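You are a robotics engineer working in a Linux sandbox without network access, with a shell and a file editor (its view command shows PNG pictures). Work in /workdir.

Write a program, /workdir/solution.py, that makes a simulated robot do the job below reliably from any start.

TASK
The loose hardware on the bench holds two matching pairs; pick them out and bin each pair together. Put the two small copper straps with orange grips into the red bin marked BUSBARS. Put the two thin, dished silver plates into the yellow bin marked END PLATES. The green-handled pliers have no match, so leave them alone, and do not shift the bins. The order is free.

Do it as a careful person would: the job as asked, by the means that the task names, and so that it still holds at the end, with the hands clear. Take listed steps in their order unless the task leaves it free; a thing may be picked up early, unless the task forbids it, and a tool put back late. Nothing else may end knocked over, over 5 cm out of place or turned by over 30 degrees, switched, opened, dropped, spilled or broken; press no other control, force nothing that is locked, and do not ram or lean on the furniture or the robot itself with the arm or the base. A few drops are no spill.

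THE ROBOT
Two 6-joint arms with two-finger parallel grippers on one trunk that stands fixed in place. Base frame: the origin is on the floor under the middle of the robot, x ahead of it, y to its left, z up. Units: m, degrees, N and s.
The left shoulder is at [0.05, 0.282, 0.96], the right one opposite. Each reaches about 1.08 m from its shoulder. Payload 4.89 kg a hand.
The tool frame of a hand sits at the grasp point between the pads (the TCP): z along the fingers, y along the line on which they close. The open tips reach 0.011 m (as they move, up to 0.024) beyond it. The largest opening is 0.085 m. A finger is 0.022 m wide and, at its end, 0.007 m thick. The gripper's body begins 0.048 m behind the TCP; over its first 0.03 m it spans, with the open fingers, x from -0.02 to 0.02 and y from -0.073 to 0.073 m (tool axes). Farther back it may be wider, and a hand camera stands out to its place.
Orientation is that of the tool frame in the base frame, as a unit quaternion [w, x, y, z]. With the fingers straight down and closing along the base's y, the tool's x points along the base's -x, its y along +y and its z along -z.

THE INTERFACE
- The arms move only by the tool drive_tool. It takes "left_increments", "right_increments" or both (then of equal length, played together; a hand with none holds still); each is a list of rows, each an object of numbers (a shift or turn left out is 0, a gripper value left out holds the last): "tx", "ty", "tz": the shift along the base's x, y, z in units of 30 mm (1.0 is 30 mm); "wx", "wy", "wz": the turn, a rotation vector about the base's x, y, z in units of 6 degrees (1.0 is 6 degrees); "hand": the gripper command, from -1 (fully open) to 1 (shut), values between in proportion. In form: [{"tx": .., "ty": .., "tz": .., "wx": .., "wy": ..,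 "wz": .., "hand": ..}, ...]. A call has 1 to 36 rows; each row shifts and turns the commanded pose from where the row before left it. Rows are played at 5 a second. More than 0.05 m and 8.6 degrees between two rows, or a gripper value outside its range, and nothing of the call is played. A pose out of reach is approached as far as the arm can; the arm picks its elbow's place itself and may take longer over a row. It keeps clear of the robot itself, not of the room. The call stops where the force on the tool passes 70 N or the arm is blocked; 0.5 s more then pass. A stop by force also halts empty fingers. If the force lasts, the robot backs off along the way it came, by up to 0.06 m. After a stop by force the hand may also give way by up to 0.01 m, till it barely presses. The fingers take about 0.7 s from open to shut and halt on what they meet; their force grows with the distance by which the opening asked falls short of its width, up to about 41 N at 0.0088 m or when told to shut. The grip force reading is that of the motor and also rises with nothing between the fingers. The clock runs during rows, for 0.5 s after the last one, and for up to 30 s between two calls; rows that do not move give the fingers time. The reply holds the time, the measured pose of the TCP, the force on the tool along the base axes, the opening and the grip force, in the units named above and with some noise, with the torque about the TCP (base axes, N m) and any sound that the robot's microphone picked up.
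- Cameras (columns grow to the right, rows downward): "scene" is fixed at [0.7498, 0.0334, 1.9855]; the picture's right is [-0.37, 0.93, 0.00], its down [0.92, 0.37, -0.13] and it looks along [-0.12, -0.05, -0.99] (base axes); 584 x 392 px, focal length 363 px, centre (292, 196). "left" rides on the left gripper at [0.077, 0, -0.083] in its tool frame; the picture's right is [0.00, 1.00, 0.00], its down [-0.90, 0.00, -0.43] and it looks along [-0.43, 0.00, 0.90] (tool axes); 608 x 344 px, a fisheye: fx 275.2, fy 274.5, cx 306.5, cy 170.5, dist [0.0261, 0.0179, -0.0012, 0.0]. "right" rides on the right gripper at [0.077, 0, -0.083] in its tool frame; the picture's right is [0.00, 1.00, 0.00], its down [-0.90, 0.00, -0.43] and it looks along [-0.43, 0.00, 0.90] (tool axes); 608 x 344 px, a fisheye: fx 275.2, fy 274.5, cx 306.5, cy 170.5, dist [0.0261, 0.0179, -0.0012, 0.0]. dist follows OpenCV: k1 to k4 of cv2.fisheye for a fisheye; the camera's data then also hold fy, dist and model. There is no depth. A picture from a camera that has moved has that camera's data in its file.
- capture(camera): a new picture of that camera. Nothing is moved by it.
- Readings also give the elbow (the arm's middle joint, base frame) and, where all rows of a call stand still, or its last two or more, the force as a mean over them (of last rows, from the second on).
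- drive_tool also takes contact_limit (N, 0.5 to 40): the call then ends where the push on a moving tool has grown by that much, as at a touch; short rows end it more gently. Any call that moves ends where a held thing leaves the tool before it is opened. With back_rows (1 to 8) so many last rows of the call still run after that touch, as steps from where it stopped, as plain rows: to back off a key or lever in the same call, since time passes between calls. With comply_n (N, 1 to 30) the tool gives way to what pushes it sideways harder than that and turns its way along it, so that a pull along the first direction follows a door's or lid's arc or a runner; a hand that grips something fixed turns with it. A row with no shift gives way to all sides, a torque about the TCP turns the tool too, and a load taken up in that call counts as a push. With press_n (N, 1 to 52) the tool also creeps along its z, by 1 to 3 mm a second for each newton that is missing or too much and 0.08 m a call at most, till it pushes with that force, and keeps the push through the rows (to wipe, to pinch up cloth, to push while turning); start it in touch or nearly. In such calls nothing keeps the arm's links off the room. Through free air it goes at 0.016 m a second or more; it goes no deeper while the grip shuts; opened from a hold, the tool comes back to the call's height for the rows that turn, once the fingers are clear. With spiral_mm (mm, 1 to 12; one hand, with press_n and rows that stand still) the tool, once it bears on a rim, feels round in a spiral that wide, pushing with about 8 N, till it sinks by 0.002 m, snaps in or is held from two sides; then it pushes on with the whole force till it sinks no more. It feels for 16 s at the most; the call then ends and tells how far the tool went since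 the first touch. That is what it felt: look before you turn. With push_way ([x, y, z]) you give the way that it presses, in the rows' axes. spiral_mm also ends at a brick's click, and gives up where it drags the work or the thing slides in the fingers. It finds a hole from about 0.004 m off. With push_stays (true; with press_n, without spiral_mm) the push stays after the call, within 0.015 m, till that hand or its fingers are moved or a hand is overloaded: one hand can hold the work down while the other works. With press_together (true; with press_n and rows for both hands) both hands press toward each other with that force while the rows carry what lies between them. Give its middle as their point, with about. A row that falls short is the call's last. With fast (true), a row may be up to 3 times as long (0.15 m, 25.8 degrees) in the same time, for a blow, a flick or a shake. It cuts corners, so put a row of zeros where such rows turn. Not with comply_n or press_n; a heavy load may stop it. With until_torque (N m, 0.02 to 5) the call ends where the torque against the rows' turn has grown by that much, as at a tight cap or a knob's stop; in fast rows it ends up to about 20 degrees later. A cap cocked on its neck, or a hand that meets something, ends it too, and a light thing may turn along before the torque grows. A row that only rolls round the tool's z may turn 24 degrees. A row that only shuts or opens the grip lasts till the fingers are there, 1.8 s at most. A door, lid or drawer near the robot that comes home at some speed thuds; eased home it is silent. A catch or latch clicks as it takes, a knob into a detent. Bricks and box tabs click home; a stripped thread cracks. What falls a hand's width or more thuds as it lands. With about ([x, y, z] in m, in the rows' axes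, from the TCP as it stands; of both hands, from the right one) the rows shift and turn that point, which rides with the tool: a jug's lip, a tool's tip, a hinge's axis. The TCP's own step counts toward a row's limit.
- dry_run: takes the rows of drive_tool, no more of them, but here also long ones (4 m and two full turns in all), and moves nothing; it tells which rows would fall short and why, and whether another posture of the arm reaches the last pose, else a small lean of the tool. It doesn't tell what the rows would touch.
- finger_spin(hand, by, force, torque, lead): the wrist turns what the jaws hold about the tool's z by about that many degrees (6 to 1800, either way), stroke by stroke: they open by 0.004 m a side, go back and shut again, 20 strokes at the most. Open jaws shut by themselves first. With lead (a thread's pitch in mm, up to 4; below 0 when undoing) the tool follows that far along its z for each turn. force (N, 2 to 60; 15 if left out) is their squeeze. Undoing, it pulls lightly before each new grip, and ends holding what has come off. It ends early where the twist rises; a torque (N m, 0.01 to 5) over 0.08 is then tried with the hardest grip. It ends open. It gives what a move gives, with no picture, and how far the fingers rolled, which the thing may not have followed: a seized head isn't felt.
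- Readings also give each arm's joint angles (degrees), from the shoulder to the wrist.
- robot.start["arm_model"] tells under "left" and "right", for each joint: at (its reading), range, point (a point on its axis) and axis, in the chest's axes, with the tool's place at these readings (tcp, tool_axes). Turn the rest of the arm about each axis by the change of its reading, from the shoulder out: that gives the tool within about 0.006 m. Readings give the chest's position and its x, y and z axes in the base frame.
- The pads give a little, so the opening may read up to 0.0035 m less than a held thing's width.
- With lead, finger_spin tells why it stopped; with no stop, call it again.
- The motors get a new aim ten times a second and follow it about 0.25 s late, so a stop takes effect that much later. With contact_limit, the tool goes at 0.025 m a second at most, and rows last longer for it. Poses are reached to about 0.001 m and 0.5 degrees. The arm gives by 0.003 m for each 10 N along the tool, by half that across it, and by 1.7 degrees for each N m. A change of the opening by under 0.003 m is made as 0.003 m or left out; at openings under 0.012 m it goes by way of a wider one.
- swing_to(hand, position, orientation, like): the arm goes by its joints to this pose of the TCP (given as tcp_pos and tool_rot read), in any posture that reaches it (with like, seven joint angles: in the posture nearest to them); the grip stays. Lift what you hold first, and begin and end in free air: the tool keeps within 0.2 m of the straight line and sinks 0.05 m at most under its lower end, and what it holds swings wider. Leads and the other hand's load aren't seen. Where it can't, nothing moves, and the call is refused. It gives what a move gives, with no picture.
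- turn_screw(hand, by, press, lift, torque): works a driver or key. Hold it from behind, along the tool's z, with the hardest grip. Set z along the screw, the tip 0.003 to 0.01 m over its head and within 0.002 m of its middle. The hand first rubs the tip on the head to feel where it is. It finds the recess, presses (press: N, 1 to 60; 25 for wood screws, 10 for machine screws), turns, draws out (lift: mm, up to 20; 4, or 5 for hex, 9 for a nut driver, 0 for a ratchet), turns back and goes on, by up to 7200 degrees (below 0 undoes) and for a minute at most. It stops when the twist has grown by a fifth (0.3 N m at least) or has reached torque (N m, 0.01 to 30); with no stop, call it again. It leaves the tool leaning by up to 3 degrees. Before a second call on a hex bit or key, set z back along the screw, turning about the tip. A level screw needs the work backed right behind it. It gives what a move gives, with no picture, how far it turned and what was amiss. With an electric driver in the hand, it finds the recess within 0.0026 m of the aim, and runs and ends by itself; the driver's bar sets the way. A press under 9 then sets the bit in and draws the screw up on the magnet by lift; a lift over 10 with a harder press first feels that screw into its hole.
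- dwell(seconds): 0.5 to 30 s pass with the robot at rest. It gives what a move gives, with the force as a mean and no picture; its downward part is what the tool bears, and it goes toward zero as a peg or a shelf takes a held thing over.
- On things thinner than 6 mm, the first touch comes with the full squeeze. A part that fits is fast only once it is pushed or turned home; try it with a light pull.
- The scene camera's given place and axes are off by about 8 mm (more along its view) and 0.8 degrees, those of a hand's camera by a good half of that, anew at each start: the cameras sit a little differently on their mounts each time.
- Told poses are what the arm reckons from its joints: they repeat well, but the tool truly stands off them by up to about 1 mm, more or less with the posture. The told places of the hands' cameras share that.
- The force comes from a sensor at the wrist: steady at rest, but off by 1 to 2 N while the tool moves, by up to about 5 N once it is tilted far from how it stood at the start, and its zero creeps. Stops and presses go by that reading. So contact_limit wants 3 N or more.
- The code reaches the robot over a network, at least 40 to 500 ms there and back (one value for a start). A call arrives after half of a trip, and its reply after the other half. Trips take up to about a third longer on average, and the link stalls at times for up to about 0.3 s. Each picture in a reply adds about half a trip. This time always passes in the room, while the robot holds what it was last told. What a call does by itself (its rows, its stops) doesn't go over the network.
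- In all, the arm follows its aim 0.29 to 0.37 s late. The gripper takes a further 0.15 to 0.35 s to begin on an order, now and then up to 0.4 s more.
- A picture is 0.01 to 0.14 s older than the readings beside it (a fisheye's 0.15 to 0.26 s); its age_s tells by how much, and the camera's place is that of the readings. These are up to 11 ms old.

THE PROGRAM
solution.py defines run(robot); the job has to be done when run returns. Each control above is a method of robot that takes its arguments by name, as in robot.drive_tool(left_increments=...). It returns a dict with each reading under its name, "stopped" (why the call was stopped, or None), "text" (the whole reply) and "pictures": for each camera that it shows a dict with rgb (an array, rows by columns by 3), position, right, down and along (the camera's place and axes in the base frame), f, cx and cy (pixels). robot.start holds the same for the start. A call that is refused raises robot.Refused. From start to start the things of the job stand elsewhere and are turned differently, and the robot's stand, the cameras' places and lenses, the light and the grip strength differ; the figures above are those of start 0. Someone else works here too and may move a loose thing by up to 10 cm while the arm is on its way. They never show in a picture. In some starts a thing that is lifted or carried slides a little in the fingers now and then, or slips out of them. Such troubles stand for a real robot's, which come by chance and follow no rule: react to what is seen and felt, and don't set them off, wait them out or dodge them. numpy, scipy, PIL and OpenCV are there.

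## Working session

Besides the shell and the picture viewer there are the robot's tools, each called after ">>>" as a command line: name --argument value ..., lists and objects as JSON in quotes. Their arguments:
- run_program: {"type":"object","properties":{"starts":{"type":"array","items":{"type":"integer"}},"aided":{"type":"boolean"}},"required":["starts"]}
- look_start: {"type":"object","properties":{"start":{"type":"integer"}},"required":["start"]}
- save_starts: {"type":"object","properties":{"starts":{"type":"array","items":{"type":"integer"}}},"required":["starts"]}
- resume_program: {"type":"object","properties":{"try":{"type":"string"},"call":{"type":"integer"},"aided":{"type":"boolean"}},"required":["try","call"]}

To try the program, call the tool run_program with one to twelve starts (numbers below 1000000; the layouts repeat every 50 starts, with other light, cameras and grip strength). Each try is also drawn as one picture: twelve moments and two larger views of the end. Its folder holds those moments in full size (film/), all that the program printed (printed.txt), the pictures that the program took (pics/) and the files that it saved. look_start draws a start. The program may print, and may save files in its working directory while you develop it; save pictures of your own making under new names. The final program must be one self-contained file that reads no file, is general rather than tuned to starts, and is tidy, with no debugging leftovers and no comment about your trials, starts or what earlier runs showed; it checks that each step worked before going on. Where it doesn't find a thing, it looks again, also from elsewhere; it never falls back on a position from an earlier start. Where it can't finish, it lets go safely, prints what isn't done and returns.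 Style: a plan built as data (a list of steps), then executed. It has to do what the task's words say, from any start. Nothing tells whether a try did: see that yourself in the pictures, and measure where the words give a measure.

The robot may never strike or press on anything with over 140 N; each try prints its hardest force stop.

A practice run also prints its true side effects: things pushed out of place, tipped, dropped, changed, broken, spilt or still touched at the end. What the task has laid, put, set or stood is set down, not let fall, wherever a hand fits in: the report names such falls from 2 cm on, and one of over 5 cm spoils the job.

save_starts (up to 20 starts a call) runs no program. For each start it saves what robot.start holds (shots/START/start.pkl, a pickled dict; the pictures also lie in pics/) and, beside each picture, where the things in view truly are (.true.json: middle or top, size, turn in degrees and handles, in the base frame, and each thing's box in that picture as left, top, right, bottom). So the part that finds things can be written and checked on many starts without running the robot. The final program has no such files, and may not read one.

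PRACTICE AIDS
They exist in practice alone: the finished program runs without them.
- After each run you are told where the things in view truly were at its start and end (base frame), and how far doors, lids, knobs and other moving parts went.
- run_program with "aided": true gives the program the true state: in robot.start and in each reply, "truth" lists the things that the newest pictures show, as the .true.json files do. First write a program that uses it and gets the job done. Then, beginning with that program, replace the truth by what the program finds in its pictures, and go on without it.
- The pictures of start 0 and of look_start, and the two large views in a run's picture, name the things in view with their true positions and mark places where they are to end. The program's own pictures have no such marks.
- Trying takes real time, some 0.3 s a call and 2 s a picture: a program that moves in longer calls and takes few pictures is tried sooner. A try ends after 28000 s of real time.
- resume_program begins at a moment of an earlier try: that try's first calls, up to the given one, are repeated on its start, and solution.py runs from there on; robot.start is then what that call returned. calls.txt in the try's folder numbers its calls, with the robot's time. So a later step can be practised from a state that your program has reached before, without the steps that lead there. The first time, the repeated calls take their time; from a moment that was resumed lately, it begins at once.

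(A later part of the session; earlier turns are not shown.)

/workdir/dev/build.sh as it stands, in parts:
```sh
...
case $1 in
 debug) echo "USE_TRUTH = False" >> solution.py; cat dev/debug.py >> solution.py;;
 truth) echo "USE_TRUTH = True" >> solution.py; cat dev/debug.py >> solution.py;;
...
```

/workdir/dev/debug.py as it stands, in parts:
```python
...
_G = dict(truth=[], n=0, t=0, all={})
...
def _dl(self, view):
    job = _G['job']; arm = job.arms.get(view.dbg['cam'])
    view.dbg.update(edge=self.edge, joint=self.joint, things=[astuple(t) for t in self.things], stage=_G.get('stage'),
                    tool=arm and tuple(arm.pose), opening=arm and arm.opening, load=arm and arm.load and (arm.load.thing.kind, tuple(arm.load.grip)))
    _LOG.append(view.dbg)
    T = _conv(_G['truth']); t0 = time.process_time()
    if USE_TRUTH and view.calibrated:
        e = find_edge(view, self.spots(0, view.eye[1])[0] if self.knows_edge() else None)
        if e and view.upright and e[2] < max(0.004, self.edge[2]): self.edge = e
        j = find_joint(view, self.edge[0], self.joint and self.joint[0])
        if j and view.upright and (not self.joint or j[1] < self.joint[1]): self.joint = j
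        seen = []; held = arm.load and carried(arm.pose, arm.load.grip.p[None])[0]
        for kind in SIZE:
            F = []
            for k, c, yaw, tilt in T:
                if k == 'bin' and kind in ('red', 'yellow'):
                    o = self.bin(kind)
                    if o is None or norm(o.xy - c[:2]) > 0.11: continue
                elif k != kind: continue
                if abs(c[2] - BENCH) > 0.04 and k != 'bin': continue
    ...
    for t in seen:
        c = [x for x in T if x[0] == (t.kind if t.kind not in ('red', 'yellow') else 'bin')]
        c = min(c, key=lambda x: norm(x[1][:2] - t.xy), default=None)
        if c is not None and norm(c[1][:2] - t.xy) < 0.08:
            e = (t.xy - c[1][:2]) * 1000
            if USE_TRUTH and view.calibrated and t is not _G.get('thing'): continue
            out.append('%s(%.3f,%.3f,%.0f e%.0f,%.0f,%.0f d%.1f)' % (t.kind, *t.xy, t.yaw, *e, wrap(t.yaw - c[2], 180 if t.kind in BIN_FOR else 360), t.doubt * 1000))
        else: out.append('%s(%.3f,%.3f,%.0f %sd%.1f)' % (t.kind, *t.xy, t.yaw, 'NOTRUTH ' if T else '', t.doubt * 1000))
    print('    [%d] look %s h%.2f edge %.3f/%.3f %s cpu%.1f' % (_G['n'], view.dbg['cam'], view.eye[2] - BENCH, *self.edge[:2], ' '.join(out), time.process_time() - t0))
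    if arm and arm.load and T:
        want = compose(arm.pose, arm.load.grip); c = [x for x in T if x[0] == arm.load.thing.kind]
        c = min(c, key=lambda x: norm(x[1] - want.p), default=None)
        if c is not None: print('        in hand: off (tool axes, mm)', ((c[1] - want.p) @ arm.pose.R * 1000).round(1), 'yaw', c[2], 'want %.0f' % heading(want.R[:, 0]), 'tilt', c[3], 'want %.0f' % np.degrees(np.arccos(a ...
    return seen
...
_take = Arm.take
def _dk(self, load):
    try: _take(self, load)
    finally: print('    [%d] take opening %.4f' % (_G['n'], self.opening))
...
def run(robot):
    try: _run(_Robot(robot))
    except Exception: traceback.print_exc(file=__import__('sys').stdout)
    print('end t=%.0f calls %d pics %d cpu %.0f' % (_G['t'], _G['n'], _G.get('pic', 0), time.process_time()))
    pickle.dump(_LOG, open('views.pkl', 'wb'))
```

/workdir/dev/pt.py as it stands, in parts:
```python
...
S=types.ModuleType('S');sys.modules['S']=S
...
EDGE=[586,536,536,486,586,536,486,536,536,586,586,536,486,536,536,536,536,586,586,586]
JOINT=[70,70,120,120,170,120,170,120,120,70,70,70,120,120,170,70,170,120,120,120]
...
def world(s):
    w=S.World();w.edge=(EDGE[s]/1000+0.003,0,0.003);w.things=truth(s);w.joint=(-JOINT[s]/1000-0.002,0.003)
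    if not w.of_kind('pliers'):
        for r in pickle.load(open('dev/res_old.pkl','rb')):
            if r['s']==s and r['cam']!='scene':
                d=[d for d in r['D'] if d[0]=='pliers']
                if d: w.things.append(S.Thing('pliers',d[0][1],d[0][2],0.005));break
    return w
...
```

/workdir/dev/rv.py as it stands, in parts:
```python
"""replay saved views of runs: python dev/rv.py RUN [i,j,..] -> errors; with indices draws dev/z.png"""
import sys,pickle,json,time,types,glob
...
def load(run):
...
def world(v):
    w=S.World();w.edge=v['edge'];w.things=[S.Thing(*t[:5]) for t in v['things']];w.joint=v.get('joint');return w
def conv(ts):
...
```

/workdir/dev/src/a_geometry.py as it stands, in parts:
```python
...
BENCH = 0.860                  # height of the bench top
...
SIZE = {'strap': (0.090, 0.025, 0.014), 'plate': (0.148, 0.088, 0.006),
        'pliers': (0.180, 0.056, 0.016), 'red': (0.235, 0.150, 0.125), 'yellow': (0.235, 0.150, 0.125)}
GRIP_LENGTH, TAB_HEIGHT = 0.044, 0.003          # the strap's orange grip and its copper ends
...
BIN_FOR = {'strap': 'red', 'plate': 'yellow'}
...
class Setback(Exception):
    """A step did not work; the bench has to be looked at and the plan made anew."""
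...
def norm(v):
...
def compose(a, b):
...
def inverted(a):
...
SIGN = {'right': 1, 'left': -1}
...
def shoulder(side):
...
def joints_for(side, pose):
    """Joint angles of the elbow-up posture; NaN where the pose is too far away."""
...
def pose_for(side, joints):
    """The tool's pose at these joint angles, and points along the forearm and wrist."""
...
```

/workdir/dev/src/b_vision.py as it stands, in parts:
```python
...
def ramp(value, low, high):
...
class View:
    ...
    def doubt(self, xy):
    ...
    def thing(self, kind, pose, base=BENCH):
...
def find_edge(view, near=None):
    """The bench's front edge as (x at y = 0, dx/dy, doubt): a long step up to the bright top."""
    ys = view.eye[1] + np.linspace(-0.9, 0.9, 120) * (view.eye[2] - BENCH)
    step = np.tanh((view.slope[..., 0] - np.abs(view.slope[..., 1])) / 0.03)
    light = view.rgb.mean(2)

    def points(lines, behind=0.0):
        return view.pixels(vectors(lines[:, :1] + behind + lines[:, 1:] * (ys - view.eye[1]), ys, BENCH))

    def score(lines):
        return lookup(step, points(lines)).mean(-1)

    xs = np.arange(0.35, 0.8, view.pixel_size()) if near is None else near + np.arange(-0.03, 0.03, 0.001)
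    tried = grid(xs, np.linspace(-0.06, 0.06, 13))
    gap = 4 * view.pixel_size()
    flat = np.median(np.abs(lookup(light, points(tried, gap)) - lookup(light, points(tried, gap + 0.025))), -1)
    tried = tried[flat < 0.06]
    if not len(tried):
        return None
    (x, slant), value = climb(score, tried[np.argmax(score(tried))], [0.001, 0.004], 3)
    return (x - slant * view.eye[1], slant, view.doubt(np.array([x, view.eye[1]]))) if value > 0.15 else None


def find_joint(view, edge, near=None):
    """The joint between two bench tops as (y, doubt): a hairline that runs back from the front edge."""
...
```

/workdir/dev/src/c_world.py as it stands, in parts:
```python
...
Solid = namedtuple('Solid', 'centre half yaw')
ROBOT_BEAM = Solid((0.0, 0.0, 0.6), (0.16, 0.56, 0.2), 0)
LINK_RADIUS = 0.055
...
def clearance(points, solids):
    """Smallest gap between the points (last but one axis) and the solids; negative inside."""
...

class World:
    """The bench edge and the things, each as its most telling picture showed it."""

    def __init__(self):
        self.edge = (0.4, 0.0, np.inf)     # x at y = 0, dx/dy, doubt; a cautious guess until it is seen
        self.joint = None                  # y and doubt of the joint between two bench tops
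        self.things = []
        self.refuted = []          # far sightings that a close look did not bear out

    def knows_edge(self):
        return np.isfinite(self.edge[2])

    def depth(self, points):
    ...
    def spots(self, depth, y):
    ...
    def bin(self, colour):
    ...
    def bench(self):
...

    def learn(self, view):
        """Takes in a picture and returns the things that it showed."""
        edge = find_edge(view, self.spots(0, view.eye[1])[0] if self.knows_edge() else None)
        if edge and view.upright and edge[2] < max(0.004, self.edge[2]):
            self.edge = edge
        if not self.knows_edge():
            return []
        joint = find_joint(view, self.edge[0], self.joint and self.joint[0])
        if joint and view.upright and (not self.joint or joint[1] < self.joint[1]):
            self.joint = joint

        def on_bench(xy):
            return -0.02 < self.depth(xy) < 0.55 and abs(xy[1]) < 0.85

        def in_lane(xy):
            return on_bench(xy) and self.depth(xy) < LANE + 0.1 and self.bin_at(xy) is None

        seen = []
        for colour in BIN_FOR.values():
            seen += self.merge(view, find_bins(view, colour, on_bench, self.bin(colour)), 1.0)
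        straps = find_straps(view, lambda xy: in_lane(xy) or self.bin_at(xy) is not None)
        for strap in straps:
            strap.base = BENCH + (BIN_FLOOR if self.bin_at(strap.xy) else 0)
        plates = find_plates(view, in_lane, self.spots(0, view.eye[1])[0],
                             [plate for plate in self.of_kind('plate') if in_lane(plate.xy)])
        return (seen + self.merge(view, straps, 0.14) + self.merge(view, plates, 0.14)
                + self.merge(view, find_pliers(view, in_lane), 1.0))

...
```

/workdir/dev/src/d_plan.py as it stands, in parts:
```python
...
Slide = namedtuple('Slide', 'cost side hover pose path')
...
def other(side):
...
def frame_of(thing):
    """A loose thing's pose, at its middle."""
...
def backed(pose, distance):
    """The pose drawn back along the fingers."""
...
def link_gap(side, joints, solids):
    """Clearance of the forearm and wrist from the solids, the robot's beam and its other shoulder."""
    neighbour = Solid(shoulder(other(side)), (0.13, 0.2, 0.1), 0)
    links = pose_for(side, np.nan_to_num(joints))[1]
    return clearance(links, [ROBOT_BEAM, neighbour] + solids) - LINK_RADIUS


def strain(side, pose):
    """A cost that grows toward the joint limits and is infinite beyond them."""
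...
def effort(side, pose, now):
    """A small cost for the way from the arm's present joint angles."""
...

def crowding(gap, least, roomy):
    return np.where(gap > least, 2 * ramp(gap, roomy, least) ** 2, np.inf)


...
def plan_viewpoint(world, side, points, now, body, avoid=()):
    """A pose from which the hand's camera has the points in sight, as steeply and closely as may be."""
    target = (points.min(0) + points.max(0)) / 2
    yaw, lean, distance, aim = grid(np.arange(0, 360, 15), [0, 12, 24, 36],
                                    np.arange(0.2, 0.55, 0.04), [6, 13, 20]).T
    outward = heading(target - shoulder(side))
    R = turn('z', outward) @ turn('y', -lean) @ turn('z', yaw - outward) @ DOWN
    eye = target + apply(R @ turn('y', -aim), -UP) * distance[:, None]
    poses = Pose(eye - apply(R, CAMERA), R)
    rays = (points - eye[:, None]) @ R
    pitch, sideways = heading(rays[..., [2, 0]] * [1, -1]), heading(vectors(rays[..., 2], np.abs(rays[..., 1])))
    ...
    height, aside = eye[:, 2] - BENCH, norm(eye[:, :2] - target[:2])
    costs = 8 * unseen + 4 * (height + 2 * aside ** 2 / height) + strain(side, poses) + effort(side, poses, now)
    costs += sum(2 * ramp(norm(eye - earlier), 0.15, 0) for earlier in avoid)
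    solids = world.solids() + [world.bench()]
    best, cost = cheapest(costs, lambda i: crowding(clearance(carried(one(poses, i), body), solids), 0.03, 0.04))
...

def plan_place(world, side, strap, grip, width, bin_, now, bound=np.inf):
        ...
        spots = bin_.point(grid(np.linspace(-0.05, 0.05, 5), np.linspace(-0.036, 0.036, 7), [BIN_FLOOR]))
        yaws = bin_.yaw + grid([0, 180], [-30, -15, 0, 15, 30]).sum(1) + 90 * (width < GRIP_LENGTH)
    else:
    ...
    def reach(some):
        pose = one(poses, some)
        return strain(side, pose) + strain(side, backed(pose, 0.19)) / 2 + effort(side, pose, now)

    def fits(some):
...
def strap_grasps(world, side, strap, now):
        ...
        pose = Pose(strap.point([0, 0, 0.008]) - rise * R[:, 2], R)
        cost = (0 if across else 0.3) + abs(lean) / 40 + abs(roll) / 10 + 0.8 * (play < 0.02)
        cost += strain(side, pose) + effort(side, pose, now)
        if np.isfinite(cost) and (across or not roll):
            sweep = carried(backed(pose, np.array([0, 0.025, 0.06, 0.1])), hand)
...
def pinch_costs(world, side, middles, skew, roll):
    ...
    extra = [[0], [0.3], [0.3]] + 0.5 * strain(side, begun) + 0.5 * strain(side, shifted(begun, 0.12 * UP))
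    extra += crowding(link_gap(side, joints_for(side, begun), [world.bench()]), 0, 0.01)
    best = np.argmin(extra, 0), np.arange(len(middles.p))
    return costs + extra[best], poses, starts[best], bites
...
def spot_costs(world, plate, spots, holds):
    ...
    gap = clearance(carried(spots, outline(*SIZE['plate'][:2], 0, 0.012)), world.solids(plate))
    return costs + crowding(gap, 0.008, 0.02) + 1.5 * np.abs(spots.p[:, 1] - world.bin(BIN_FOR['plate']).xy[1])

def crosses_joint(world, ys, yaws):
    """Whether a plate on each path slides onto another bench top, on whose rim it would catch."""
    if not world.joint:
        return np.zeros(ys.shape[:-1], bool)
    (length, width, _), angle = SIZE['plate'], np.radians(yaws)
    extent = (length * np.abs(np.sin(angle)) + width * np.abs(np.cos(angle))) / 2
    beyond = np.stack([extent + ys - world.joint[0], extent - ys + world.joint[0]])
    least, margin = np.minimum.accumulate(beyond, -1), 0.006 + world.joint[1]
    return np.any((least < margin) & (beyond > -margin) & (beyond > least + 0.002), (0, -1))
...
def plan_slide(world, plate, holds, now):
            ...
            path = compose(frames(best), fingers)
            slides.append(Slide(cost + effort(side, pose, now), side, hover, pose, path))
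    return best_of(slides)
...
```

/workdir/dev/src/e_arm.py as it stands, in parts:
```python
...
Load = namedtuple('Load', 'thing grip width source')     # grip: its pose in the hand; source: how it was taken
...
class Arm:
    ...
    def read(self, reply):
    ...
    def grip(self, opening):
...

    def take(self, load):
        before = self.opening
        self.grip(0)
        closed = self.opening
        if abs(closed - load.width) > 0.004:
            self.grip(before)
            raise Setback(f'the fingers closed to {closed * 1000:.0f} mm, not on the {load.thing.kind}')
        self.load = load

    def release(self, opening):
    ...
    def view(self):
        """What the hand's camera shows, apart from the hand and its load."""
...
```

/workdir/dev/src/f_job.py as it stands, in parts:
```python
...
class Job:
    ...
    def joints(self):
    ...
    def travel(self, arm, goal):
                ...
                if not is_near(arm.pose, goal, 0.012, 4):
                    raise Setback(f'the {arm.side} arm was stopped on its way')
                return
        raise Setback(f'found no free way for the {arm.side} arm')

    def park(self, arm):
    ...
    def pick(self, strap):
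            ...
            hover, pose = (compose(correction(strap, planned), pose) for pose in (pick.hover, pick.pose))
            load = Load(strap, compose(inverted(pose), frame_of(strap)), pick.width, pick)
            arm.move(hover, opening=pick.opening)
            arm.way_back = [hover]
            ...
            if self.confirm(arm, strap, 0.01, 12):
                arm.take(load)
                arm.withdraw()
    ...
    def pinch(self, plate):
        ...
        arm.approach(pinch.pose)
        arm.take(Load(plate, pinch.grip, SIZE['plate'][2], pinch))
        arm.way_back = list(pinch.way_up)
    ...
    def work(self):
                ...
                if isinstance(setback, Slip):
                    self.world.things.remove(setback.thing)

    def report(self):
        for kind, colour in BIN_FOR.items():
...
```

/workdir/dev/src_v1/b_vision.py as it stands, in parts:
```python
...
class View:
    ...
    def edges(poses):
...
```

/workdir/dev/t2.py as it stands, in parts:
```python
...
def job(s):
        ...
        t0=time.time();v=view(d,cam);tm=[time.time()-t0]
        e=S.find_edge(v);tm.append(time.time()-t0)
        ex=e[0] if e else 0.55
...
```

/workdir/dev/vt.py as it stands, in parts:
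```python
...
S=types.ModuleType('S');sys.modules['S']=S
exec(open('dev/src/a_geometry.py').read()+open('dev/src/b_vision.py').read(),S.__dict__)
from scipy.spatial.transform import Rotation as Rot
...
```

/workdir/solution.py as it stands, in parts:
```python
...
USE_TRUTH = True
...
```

View /workdir/runs/026_start3/film.png

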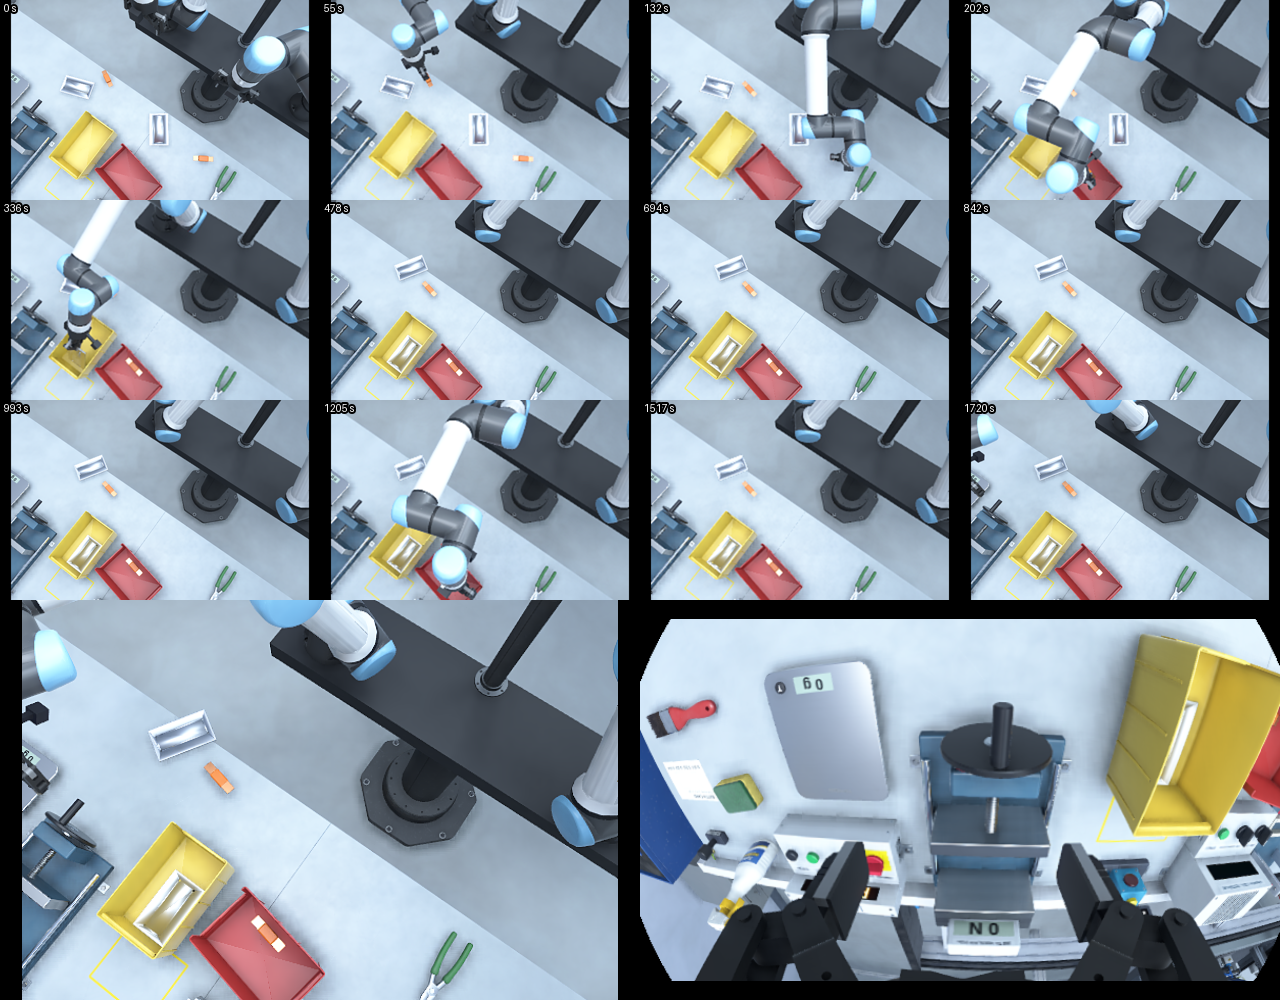

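```bash
cd /workdir && export OMP_NUM_THREADS=1 && python - <<'EOF'
p='dev/src/c_world.py';s=open(p).read()
s=s.replace("""        self.edge = (0.4, 0.0, np.inf)     # x at y = 0, dx/dy, doubt; a cautious guess until it is seen
        self.joint = None                  # y and doubt of the joint between two bench tops
        self.things = []
        self.refuted = []          # far sightings that a close look did not bear out

    def knows_edge(self):
        return np.isfinite(self.edge[2])
""","""        self.edge = (0.4, 0.0)     # x at y = 0 and dx/dy; a cautious guess until it is seen
        self.joint = None          # y of the joint between two bench tops
        self.edges, self.joints = [], []       # all sightings of these two, each ending with its doubt
        self.things = []
        self.refuted = []          # far sightings that a close look did not bear out
        self.dead_ends = []        # sides and poses that an arm found no way to
        self.has_fallen = False    # whether a strap may lie upside down or on its side
""")
s=s.replace("""        edge = find_edge(view, self.spots(0, view.eye[1])[0] if self.knows_edge() else None)
        if edge and view.upright and edge[2] < max(0.004, self.edge[2]):
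            self.edge = edge
        if not self.knows_edge():
            return []
        joint = find_joint(view, self.edge[0], self.joint and self.joint[0])
        if joint and view.upright and (not self.joint or joint[1] < self.joint[1]):
            self.joint = joint
""","""        if view.upright and view.eye[2] > BENCH + 0.2:
            self.learn_bench(view)
        if not self.edges:
            return []
""")
s=s.replace("""    def learn(self, view):""","""    def learn_bench(self, view):
        edge = find_edge(view, self.spots(0, view.eye[1])[0] if self.edges else None)
        if edge:
            self.edges.append(edge)
            x, y, slant = consensus(self.edges).T
            self.edge = np.median(x - np.median(slant) * y), np.median(slant)
        joint = self.edges and find_joint(view, self.edge[0], self.joint)
        if joint:
            self.joints.append(joint)
            self.joint = np.median(consensus(self.joints))

    def learn(self, view):""")
s=s.replace("""class World:""",'''def consensus(sightings):
    """The sightings that are nearly as sure as the surest, without their doubts."""
    sightings = np.array(sightings)
    return sightings[sightings[:, -1] < 3 * sightings[:, -1].min(), :-1]


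class World:''')
open(p,'w').write(s)

p='dev/src/b_vision.py';s=open(p).read()
s=s.replace("""as (x at y = 0, dx/dy, doubt)""","""as (x, y, dx/dy, doubt)""")
s=s.replace("""    return (x - slant * view.eye[1], slant, view.doubt(np.array([x, view.eye[1]]))) if value > 0.15 else None""",
"""    return (x, view.eye[1], slant, view.doubt(np.array([x, view.eye[1]]))) if value > 0.15 else None""")
s=s.replace("near + np.arange(-0.03, 0.03, 0.001)","near + np.arange(-0.025, 0.025, 0.001)")
open(p,'w').write(s)

p='dev/src/d_plan.py';s=open(p).read()
s=s.replace("    if not world.joint:\n","    if world.joint is None:\n").replace("world.joint[0]","world.joint").replace("0.006 + world.joint[1]","0.009")
s=s.replace('''    """Clearance of the forearm and wrist from the solids, the robot's beam and its other shoulder."""
    neighbour = Solid(shoulder(other(side)), (0.13, 0.2, 0.1), 0)
    links = pose_for(side, np.nan_to_num(joints))[1]
    return clearance(links, [ROBOT_BEAM, neighbour] + solids) - LINK_RADIUS
''','''    """Clearance of the forearm and wrist from the solids, the robot's beam and its other, parked arm."""
    base = shoulder(other(side))
    robot = [ROBOT_BEAM, Solid(base, (0.13, 0.2, 0.1), 0),
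             Solid(base + [0.11, -0.083 * SIGN[side], 0], (0.09, 0.09, 0.45), 45)]
    return clearance(pose_for(side, np.nan_to_num(joints))[1], robot + solids) - LINK_RADIUS
''')
s=s.replace('''def crowding(gap''','''def shunned(world, side, pose):
    """A cost for poses like those that the arm has found no way to."""
    return sum(4 * ((norm((pose.p - end.p)[..., :2]) < 0.08) & (np.sum(pose.R * end.R, (-1, -2)) > 2.9))
               for arm, end in world.dead_ends if arm == side)


def crowding(gap''')
s=s.replace("""    costs += sum(2 * ramp(norm(eye - earlier), 0.15, 0) for earlier in avoid)
""","""    costs += shunned(world, side, poses) + sum(2 * ramp(norm(eye - earlier), 0.15, 0) for earlier in avoid)
""")
s=s.replace("""strain(side, backed(pose, 0.19)) / 2 + effort(side, pose, now)
""","""strain(side, backed(pose, 0.19)) / 2 + effort(side, pose, now) + shunned(world, side, pose)
""")
s=s.replace("""        cost = (0 if across else 0.3) + abs(lean) / 40 + abs(roll) / 10 + 0.8 * (play < 0.02)
        cost += strain(side, pose) + effort(side, pose, now)
""","""        cost = (0 if across else 1 + 6 * world.has_fallen) + abs(lean) / 40 + abs(roll) / 10 + 0.8 * (play < 0.02)
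        cost += strain(side, pose) + effort(side, pose, now) + shunned(world, side, pose)
""")
s=s.replace("""    extra += crowding(link_gap(side, joints_for(side, begun), [world.bench()]), 0, 0.01)
""","""    extra += crowding(link_gap(side, joints_for(side, begun), [world.bench()]), 0, 0.01) + shunned(world, side, begun)
""")
s=s.replace("slides.append(Slide(cost + effort(side, pose, now), side","slides.append(Slide(cost + effort(side, pose, now) + shunned(world, side, pose), side")
s=s.replace("""    return costs + crowding(gap, 0.008, 0.02) + 1.5 * np.abs(spots.p[:, 1] - world.bin(BIN_FOR['plate']).xy[1])""",
"""    ys = spots.p[:, 1]
    return costs + crowding(gap, 0.008, 0.02) + np.abs(ys - world.bin(BIN_FOR['plate']).xy[1]) + 2 * ramp(np.abs(ys), 0.25, 0.55)""")
open(p,'w').write(s)

p='dev/src/e_arm.py';s=open(p).read()
s=s.replace("""    def take(self, load):
        before = self.opening
        self.grip(0)
        closed = self.opening
        if abs(closed - load.width) > 0.004:
            self.grip(before)
            raise Setback(f'the fingers closed to {closed * 1000:.0f} mm, not on the {load.thing.kind}')
        self.load = load
""",'''    def take(self, thing, grip, source, *widths):
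        """Shuts the fingers on the thing, which has to prove one of these widths."""
        before = self.opening
        self.grip(0)
        closed = self.opening
        if all(abs(closed - width) > 0.004 for width in widths):
            self.grip(before)
            raise Setback(f'the fingers closed to {closed * 1000:.0f} mm, not on the {thing.kind}')
        self.load = Load(thing, grip, closed, source)
''')
open(p,'w').write(s)

p='dev/src/f_job.py';s=open(p).read()
s=s.replace("""            load = Load(strap, compose(inverted(pose), frame_of(strap)), pick.width, pick)
""","""            grip = compose(inverted(pose), frame_of(strap))
""").replace("arm.take(load)","arm.take(strap, grip, pick, pick.width, SIZE['strap'][2])")
s=s.replace("arm.take(Load(plate, pinch.grip, SIZE['plate'][2], pinch))","arm.take(plate, pinch.grip, pinch, SIZE['plate'][2])")
s=s.replace("""                    raise Setback(f'the {arm.side} arm was stopped on its way')
                return
        raise Setback(f'found no free way for the {arm.side} arm')
""","""                    break
                return
        self.world.dead_ends.append((arm.side, goal))
        raise Setback(f'found no free way for the {arm.side} arm')
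""")
s=s.replace("""                    self.world.things.remove(setback.thing)
""","""                    self.world.things.remove(setback.thing)
                    self.world.has_fallen = True
""")
open(p,'w').write(s)
p='dev/src/d_plan.py';s=open(p).read()
s=s.replace("90 * (width < GRIP_LENGTH)","90 * (abs(grip.R[1, 0]) < 0.7)")
open(p,'w').write(s)

p='dev/debug.py';s=open(p).read()
a=s.index("        e = find_edge(view");b=s.index("        seen = []; held")
s=s[:a]+"        if view.upright and view.eye[2] > BENCH + 0.2: self.learn_bench(view)\n"+s[b:]
s=s.replace("joint=self.joint,","joint=self.joint, edges=list(self.edges), joints=list(self.joints),")
s=s.replace("if USE_TRUTH and view.calibrated:","if USE_TRUTH and view.calibrated and T:")
s=s.replace("def _dk(self, load):\n    try: _take(self, load)","def _dk(self, *a):\n    try: _take(self, *a)")
s=s.replace("edge %.3f/%.3f %s cpu%.1f' % (_G['n'], view.dbg['cam'], view.eye[2] - BENCH, *self.edge[:2],","e%.3f/%.3f j%.3f %s cpu%.1f' % (_G['n'], view.dbg['cam'], view.eye[2] - BENCH, *self.edge[:2], self.joint or 0,")
s=s.replace("    print('end t=","    print('\\n' * 40 + 'end t=") if False else s
open(p,'w').write(s)
p='dev/rv.py';s=open(p).read()
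s=s.replace("w.edge=v['edge'];","w.edge=v['edge'][:2];w.edges=list(v.get('edges',[(v['edge'][0],0,v['edge'][1],0.003)] if len(v['edge'])>2 and np.isfinite(v['edge'][2]) else []));w.joints=list(v.get('joints',[]));")
s=s.replace("w.joint=v.get('joint');","w.joint=v.get('joint');w.joint=w.joint[0] if isinstance(w.joint,tuple) else w.joint;")
open(p,'w').write(s)
p='dev/pt.py';s=open(p).read()
s=s.replace("w.edge=(EDGE[s]/1000+0.003,0,0.003)","w.edge=(EDGE[s]/1000+0.003,0)").replace("w.joint=(-JOINT[s]/1000-0.002,0.003)","w.joint=-JOINT[s]/1000-0.002")
open(p,'w').write(s)
p='dev/t2.py';s=open(p).read()
s=s.replace("e=S.find_edge(v);","e=S.find_edge(v);e=e and (e[0]-e[1]*e[2],e[2],e[3]);")
open(p,'w').write(s)
EOF
python dev/t4.py 'range(20)' | cut -c1-200 | grep -v opts
```

```text
== 0 edge 586 joint 70 red[0.93 0.1 ]/-86 yellow[ 0.92 -0.13]/-180
  strap [0.8  0.32] left cost 2.65 w 0.044 op 0.068 lean 16 relay False | place 1.05 lean 16 t 4.3
  strap [ 0.62 -0.13] left cost 4.71 w 0.044 op 0.068 lean 8 relay False | place 3.47 lean 12 t 15.4
  plate [0.69 0.09]/11 left cost 1.21 len 0.08 -> [0.62 0.09]/10 | pinch right 0.52 psi 10 from [-0.05 -0.01  0.  ] in 0.08 | way -1 last [12.   76.    0.06  0.01  0.  ] t 5.5
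  plate [ 0.75 -0.32]/77 right cost 3.83 len 0.47 -> [ 0.62 -0.15]/-15 | pinch right 1.41 psi -15 from [-0.04  0.01  0.  ] in 0.04 | way -1 last [12.   76.    0.06  0.01  0.  ] t 4.7
== 1 edge 536 joint 70 red[0.84 0.04]/-80 yellow[ 0.87 -0.22]/-180
  strap [0.62 0.12] left cost 1.95 w 0.044 op 0.068 lean 8 relay False | place 0.67 lean 13 t 3.0
  strap [ 0.62 -0.09] left cost 2.57 w 0.044 op 0.068 lean 8 relay False | place 1.32 lean 7 t 9.5
  plate [0.64 0.03]/0 left cost 1.54 len 0.07 -> [0.57 0.03]/5 | pinch right 0.70 psi 5 from [0.   0.09 0.  ] in 0.08 | way -1 last [12.   76.    0.06  0.01  0.  ] t 6.1
  plate [ 0.75 -0.49]/65 right cost 6.87 len 0.43 -> [ 0.57 -0.21]/-15 | pinch left 4.79 psi -15 from [-0.04  0.01  0.  ] in 0.04 | RELAY [0.57 0.  ]/-0 t 5.4
  plate [0.57 0.  ]/0 pinch right 1.15 psi 0 from [0.   0.09 0.  ] in 0.08 | way -1 last [12.   76.    0.06  0.01  0.  ] t 3.7
== 2 edge 536 joint 120 red[0.84 0.15]/98 yellow[ 0.83 -0.12]/78
  strap [0.58 0.28] left cost 1.86 w 0.044 op 0.068 lean 0 relay False | place 0.77 lean 5 t 2.5
  strap [ 0.65 -0.01] left cost 1.92 w 0.044 op 0.068 lean 8 relay False | place 0.63 lean 8 t 2.0
  plate [0.59 0.11]/80 left cost 3.42 len 0.26 -> [0.57 0.18]/30 | pinch right 1.56 psi 30 from [-0.03 -0.02  0.  ] in 0.04 | way 1 last [12.   82.    0.08  0.01  0.  ] t 3.4
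  plate [ 0.6  -0.13]/-80 right cost 3.65 len 0.41 -> [0.57 0.24]/25 | pinch right 1.39 psi 25 from [-0.04 -0.02  0.  ] in 0.04 | way 1 last [12.   82.    0.08  0.01  0.  ] t 4.0
== 3 edge 486 joint 120 red[ 0.82 -0.07]/-101 yellow[ 0.82 -0.3 ]/-180
  strap [0.57 0.14] right cost 1.85 w 0.044 op 0.068 lean 0 relay False | place 0.78 lean 5 t 4.7
  strap [ 0.52 -0.44] right cost 1.90 w 0.044 op 0.068 lean 8 relay False | place 0.49 lean 8 t 2.3
  plate [ 0.58 -0.1 ]/36 left cost 2.96 len 0.22 -> [0.52 0.12]/25 | pinch right 1.29 psi 25 from [0.   0.09 0.  ] in 0.08 | way -1 last [12.   76.    0.06  0.01  0.  ] t 4.4
  plate [ 0.64 -0.53]/-70 right cost 9.47 len 0.32 -> [ 0.52 -0.24]/-25 | pinch left 7.91 psi -40 from [-0.03  0.03  0.  ] in 0.04 | RELAY [ 0.53 -0.15]/-10 t 5.0
  plate [ 0.53 -0.15]/-10 right cost 3.40 len 0.31 -> [0.52 0.12]/25 | pinch right 1.29 psi 25 from [0.   0.09 0.  ] in 0.08 | way -1 last [12.   76.    0.06  0.01  0.  ] t 5.9
== 4 edge 586 joint 170 red[0.94 0.07]/-85 yellow[ 0.9  -0.25]/171
  strap [0.75 0.34] left cost 3.09 w 0.044 op 0.068 lean 25 relay False | place 1.44 lean 19 t 1.4
  strap [ 0.75 -0.02] right cost 0.17 w 0.025 op 0.049 lean 0 relay True | place 0.43 lean 0 t 8.4
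  plate [ 0.67 -0.3 ]/-43 right cost 4.96 len 0.18 -> [ 0.62 -0.24]/-10 | pinch left 3.50 psi -10 from [-0.05  0.01  0.  ] in 0.04 | RELAY [0.62 0.  ]/-0 t 3.5
  plate [0.62 0.  ]/0 pinch right 0.38 psi 0 from [-0.05  0.    0.  ] in 0.08 | way -1 last [12.   76.    0.06  0.01  0.  ] t 4.0
  plate [0.68 0.15]/-15 left cost 1.61 len 0.13 -> [0.62 0.03]/0 | pinch right 0.39 psi 0 from [-0.05  0.    0.  ] in 0.08 | way -1 last [12.   76.    0.06  0.01  0.  ] t 5.7
== 5 edge 536 joint 120 red[0.82 0.11]/-84 yellow[ 0.89 -0.22]/-61
  strap [0.64 0.02] left cost 1.71 w 0.044 op 0.068 lean 8 relay False | place 0.51 lean 8 t 4.3
  strap [ 0.6  -0.16] left cost 2.06 w 0.044 op 0.068 lean 0 relay False | place 0.86 lean 5 t 6.4
  plate [0.61 0.13]/-4 left cost 3.00 len 0.04 -> [0.57 0.12]/-5 | pinch right 2.27 psi 5 from [ 0.   -0.09  0.  ] in 0.04 | way 1 last [12.   82.    0.08  0.01  0.  ] t 3.7
  plate [ 0.61 -0.32]/-78 right cost 7.76 len 0.29 -> [ 0.57 -0.24]/-25 | pinch left 6.16 psi -25 from [-0.04  0.02  0.  ] in 0.08 | RELAY [ 0.58 -0.  ]/-5 t 2.7
  plate [ 0.58 -0.  ]/-5 pinch right 2.69 psi 5 from [0.   0.09 0.  ] in 0.04 | way 1 last [12.   82.    0.08  0.01  0.  ] t 2.7
== 6 edge 486 joint 170 red[0.83 0.11]/-64 yellow[ 0.84 -0.25]/-137
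  strap [0.56 0.37] left cost 1.81 w 0.044 op 0.068 lean 8 relay False | place 0.46 lean 8 t 3.0
  strap [ 0.54 -0.07] left cost 1.96 w 0.044 op 0.068 lean 8 relay False | place 0.71 lean 6 t 6.1
  plate [0.59 0.2 ]/55 left cost 2.67 len 0.16 -> [0.52 0.15]/25 | pinch right 1.07 psi 25 from [0.   0.09 0.  ] in 0.08 | way -1 last [12.   76.    0.06  0.01  0.  ] t 5.9
  plate [ 0.64 -0.13]/88 right cost 3.11 len 0.33 -> [0.52 0.15]/25 | pinch right 1.07 psi 25 from [0.   0.09 0.  ] in 0.08 | way -1 last [12.   76.    0.06  0.01  0.  ] t 5.8
== 7 edge 536 joint 120 red[ 0.84 -0.01]/-76 yellow[ 0.87 -0.28]/-180
  strap [0.68 0.2 ] left cost 1.96 w 0.025 op 0.049 lean 0 relay False | place 1.83 lean 10 t 2.4
  strap [ 0.59 -0.28] left cost 3.86 w 0.025 op 0.049 lean 10 relay False | place 2.84 lean 14 t 9.4
  plate [ 0.6  -0.47]/-69 right cost 7.56 len 0.28 -> [ 0.57 -0.24]/-20 | pinch left 6.03 psi -20 from [-0.04  0.02  0.  ] in 0.04 | RELAY [ 0.57 -0.15]/-5 t 3.8
  plate [ 0.57 -0.15]/-5 right cost 5.45 len 0.11 -> [ 0.57 -0.12]/-20 | pinch right 3.12 psi -10 from [-0.04  0.01  0.  ] in 0.08 | way -1 last [ 12.    76.     0.06   0.01 -10.  ] t 10.1
  plate [0.66 0.01]/-82 right cost 3.47 len 0.46 -> [0.57 0.12]/10 | pinch right 0.76 psi 10 from [0.   0.09 0.  ] in 0.04 | way -1 last [12.   76.    0.06  0.01  0.  ] t 5.1
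== 8 edge 536 joint 120 red[0.86 0.15]/-179 yellow[ 0.9  -0.11]/118
  strap [0.71 0.34] left cost 1.76 w 0.044 op 0.068 lean 0 relay False | place 0.68 lean 5 t 1.8
  strap [ 0.7  -0.13] left cost 1.74 w 0.044 op 0.068 lean 8 relay False | place 0.54 lean 8 t 2.5
  plate [0.63 0.19]/1 left cost 3.10 len 0.06 -> [0.57 0.18]/0 | pinch right 2.40 psi 20 from [-0.05 -0.02  0.  ] in 0.04 | way -1 last [ 17.    72.     0.06   0.02 -10.  ] t 2.6
  plate [ 0.68 -0.29]/-6 right cost 7.58 len 0.12 -> [ 0.57 -0.24]/-15 | pinch left 6.74 psi -15 from [-0.04  0.01  0.  ] in 0.08 | RELAY [ 0.57 -0.  ]/-5 t 2.2
  plate [ 0.57 -0.  ]/-5 pinch right 3.46 psi 15 from [0.   0.09 0.  ] in 0.08 | way -1 last [ 17.    72.     0.06   0.02 -10.  ] t 2.3
== 9 edge 586 joint 70 red[0.92 0.16]/-180 yellow[ 0.93 -0.11]/146
  strap [0.65 0.27] left cost 1.90 w 0.025 op 0.049 lean 0 relay False | place 1.74 lean 10 t 2.0
  strap [ 0.64 -0.07] left cost 2.29 w 0.025 op 0.049 lean 16 relay False | place 1.68 lean 22 t 6.0
  plate [ 0.66 -0.25]/7 right cost 5.22 len 0.15 -> [ 0.62 -0.15]/-20 | pinch right 4.02 psi -10 from [-0.04  0.01  0.  ] in 0.04 | way -1 last [17.   72.    0.06  0.02  0.  ] t 3.3
  plate [0.7  0.14]/-12 left cost 3.14 len 0.09 -> [0.62 0.12]/-10 | pinch right 2.39 psi 10 from [-0.05 -0.01  0.  ] in 0.04 | way -1 last [ 17.    72.     0.06   0.02 -10.  ] t 3.6
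== 10 edge 586 joint 70 red[0.94 0.17]/-90 yellow[ 0.88 -0.15]/-74
  strap [0.77 0.36] left cost 2.74 w 0.044 op 0.068 lean 8 relay False | place 1.54 lean 13 t 2.9
  strap [0.77 0.06] left cost 4.63 w 0.044 op 0.068 lean 8 relay False | place 3.30 lean 12 t 5.7
  plate [0.64 0.28]/81 left cost 4.32 len 0.32 -> [0.62 0.03]/20 | pinch right 2.46 psi 0 from [-0.05 -0.    0.  ] in 0.08 | way -1 last [17.   72.    0.06  0.02 10.  ] t 2.3
  plate [ 0.69 -0.25]/87 right cost 6.48 len 0.51 -> [ 0.62 -0.18]/0 | pinch right 3.79 psi -20 from [-0.05  0.02  0.  ] in 0.04 | way -1 last [17.   72.    0.06  0.02 10.  ] t 2.7
== 11 edge 536 joint 70 red[0.87 0.25]/-180 yellow[0.88 0.02]/66
  strap [0.63 0.6 ] left cost 1.72 w 0.025 op 0.049 lean 8 relay False | place 1.48 lean 3 t 2.5
  strap [0.62 0.03] left cost 2.13 w 0.025 op 0.049 lean 16 relay False | place 1.67 lean 22 t 5.7
  plate [0.68 0.42]/2 left cost 4.79 len 0.22 -> [0.57 0.24]/25 | pinch right 3.34 psi 15 from [-0.04 -0.01  0.  ] in 0.04 | way 1 last [23.   72.    0.07  0.03  0.  ] t 2.9
  plate [ 0.75 -0.22]/12 right cost 6.40 len 0.19 -> [ 0.57 -0.15]/5 | pinch left 5.40 psi -25 from [-0.04  0.02  0.  ] in 0.08 | way 1 last [30.   66.    0.06  0.03  6.67] t 2.8
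== 12 edge 486 joint 120 red[0.82 0.21]/-180 yellow[ 0.88 -0.16]/107
  strap [0.55 0.26] left cost 1.63 w 0.044 op 0.068 lean 8 relay False | place 0.36 lean 8 t 2.3
  strap [0.72 0.07] left cost 3.36 w 0.025 op 0.049 lean 25 relay False | place 2.44 lean 9 t 3.2
  plate [0.58 0.12]/80 left cost 4.55 len 0.32 -> [0.52 0.24]/20 | pinch right 2.45 psi 40 from [-0.03 -0.03  0.  ] in 0.04 | way -1 last [ 17.    72.     0.06   0.02 -10.  ] t 3.2
  plate [ 0.71 -0.29]/-88 right cost 10.44 len 0.33 -> [ 0.52 -0.21]/-25 | pinch left 8.69 psi -40 from [-0.03  0.03  0.  ] in 0.08 | RELAY [ 0.53 -0.15]/-10 t 3.4
  plate [ 0.53 -0.15]/-10 right cost 4.56 len 0.34 -> [0.52 0.12]/5 | pinch right 2.70 psi 25 from [0.   0.09 0.  ] in 0.04 | way -1 last [ 17.    72.     0.06   0.02 -10.  ] t 3.8
== 13 edge 536 joint 120 red[0.87 0.17]/90 yellow[ 0.83 -0.16]/100
  strap [0.77 0.23] left cost 3.70 w 0.044 op 0.068 lean 16 relay False | place 1.48 lean 0 t 0.7
  strap [ 0.6  -0.09] left cost 2.08 w 0.044 op 0.068 lean 8 relay False | place 0.88 lean 12 t 4.0
  plate [ 0.62 -0.24]/-24 right cost 6.48 len 0.05 -> [ 0.57 -0.24]/-25 | pinch left 6.01 psi -25 from [-0.04  0.02  0.  ] in 0.04 | RELAY [ 0.57 -0.09]/-15 t 3.6
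  plate [ 0.57 -0.09]/-15 pinch right 2.89 psi -5 from [0.   0.09 0.  ] in 0.04 | way -1 last [ 12.    76.     0.06   0.01 -10.  ] t 4.6
  plate [0.62 0.07]/63 left cost 3.20 len 0.25 -> [0.57 0.18]/15 | pinch right 1.41 psi 25 from [-0.04 -0.02  0.  ] in 0.08 | way -1 last [ 12.    76.     0.06   0.01 -10.  ] t 4.9
== 14 edge 536 joint 170 red[0.91 0.14]/-90 yellow[ 0.85 -0.2 ]/103
  strap [0.62 0.34] left cost 2.38 w 0.025 op 0.049 lean 16 relay False | place 1.98 lean 22 t 3.4
  strap [ 0.58 -0.13] left cost 2.99 w 0.044 op 0.068 lean 16 relay False | place 1.32 lean 16 t 9.1
  plate [ 0.64 -0.33]/-46 right cost 6.75 len 0.09 -> [ 0.57 -0.27]/-30 | pinch left 5.69 psi -30 from [-0.03  0.02  0.  ] in 0.08 | RELAY [ 0.58 -0.03]/-5 t 4.4
  plate [ 0.58 -0.03]/-5 pinch right 2.54 psi 5 from [0.   0.09 0.  ] in 0.04 | way -1 last [ 12.    76.     0.06   0.01 -10.  ] t 4.5
  plate [0.66 0.14]/-75 left cost 3.86 len 0.37 -> [0.57 0.03]/-5 | pinch right 1.61 psi 5 from [0.   0.09 0.  ] in 0.08 | way -1 last [ 12.    76.     0.06   0.01 -10.  ] t 4.8
== 15 edge 536 joint 70 red[0.83 0.21]/99 yellow[ 0.87 -0.04]/-180
  strap [0.69 0.46] left cost 1.76 w 0.044 op 0.068 lean 8 relay False | place 0.38 lean 8 t 1.2
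  strap [0.68 0.04] left cost 3.60 w 0.025 op 0.049 lean 0 relay False | place 2.75 lean 10 t 5.8
  plate [0.66 0.17]/71 left cost 2.42 len 0.29 -> [0.57 0.15]/20 | pinch right 0.62 psi 20 from [-0.04 -0.02  0.  ] in 0.08 | way -1 last [12.   76.    0.06  0.01  0.  ] t 5.9
  plate [ 0.74 -0.22]/76 right cost 4.58 len 0.42 -> [ 0.57 -0.15]/0 | pinch left 2.32 psi -20 from [-0.05  0.02  0.  ] in 0.04 | way -1 last [17.   72.    0.06  0.02 10.  ] t 6.0
== 16 edge 536 joint 170 red[ 0.85 -0.2 ]/-172 yellow[ 0.87 -0.4 ]/-180
  strap [ 0.58 -0.02] right cost 1.82 w 0.044 op 0.068 lean 8 relay False | place 0.51 lean 8 t 3.3
  strap [ 0.57 -0.31] right cost 1.81 w 0.044 op 0.068 lean 8 relay False | place 0.55 lean 13 t 3.1
  plate [ 0.64 -0.62]/77 right cost 7.67 len 0.39 -> [ 0.57 -0.27]/-30 | pinch left 5.61 psi -30 from [-0.03  0.02  0.  ] in 0.04 | RELAY [0.58 0.03]/-0 t 5.0
  plate [0.58 0.03]/0 pinch right 1.19 psi 0 from [-0.04  0.    0.  ] in 0.08 | way -1 last [12.   76.    0.06  0.01  0.  ] t 4.6
  plate [ 0.65 -0.14]/-88 right cost 3.50 len 0.43 -> [0.57 0.06]/10 | pinch right 0.77 psi 10 from [0.   0.09 0.  ] in 0.04 | way -1 last [12.   76.    0.06  0.01  0.  ] t 5.8
== 17 edge 586 joint 120 red[0.92 0.19]/-83 yellow[ 0.9  -0.19]/-24
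  strap [0.66 0.23] left cost 2.45 w 0.044 op 0.068 lean 16 relay False | place 0.91 lean 16 t 7.1
  strap [ 0.66 -0.05] left cost 3.76 w 0.044 op 0.068 lean 0 relay False | place 2.48 lean 16 t 13.0
  plate [ 0.65 -0.34]/-70 right cost 4.95 len 0.25 -> [ 0.62 -0.21]/-30 | pinch right 3.48 psi -20 from [-0.03  0.01  0.  ] in 0.00 | way 1 last [ 12.    82.     0.08   0.01 -10.  ] t 4.4
  plate [0.69 0.06]/17 left cost 2.09 len 0.08 -> [0.62 0.09]/15 | pinch right 1.29 psi 15 from [-0.04 -0.01  0.  ] in 0.08 | way 1 last [12.   82.    0.08  0.01  0.  ] t 4.2
== 18 edge 586 joint 120 red[0.97 0.12]/81 yellow[ 0.93 -0.2 ]/-96
  strap [0.82 0.21] left cost 5.47 w 0.044 op 0.068 lean 25 relay False | place 2.81 lean 22 t 7.0
  strap [0.72 0.05] left cost 0.16 w 0.025 op 0.049 lean 0 relay True | place 0.29 lean 0 t 9.7
  plate [0.71 0.19]/-66 left cost 4.98 len 0.45 -> [0.62 0.06]/20 | pinch right 2.48 psi 0 from [-0.05  0.    0.  ] in 0.08 | way -1 last [17.   72.    0.06  0.02 10.  ] t 3.2
  plate [ 0.76 -0.4 ]/-7 right cost 4.87 len 0.26 -> [ 0.62 -0.18]/0 | pinch right 3.79 psi -20 from [-0.05  0.02  0.  ] in 0.08 | way -1 last [17.   72.    0.06  0.02 10.  ] t 3.2
== 19 edge 586 joint 120 red[0.92 0.05]/-179 yellow[ 0.9  -0.19]/-152
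  strap [0.66 0.27] left cost 2.15 w 0.025 op 0.049 lean 0 relay False | place 2.03 lean 16 t 3.2
  strap [ 0.68 -0.19] left cost 4.34 w 0.025 op 0.049 lean 19 relay False | place 2.91 lean 22 t 10.4
  plate [0.73 0.02]/-86 left cost 3.03 len 0.37 -> [0.62 0.12]/25 | pinch right 0.74 psi 25 from [-0.04 -0.02  0.  ] in 0.04 | way -1 last [12.   76.    0.06  0.01  0.  ] t 3.8
  plate [ 0.79 -0.4 ]/-2 right cost 4.15 len 0.26 -> [ 0.62 -0.21]/-30 | pinch right 2.73 psi -20 from [-0.03  0.01  0.  ] in 0.04 | way -1 last [ 12.    76.     0.06   0.01 -10.  ] t 3.6
```

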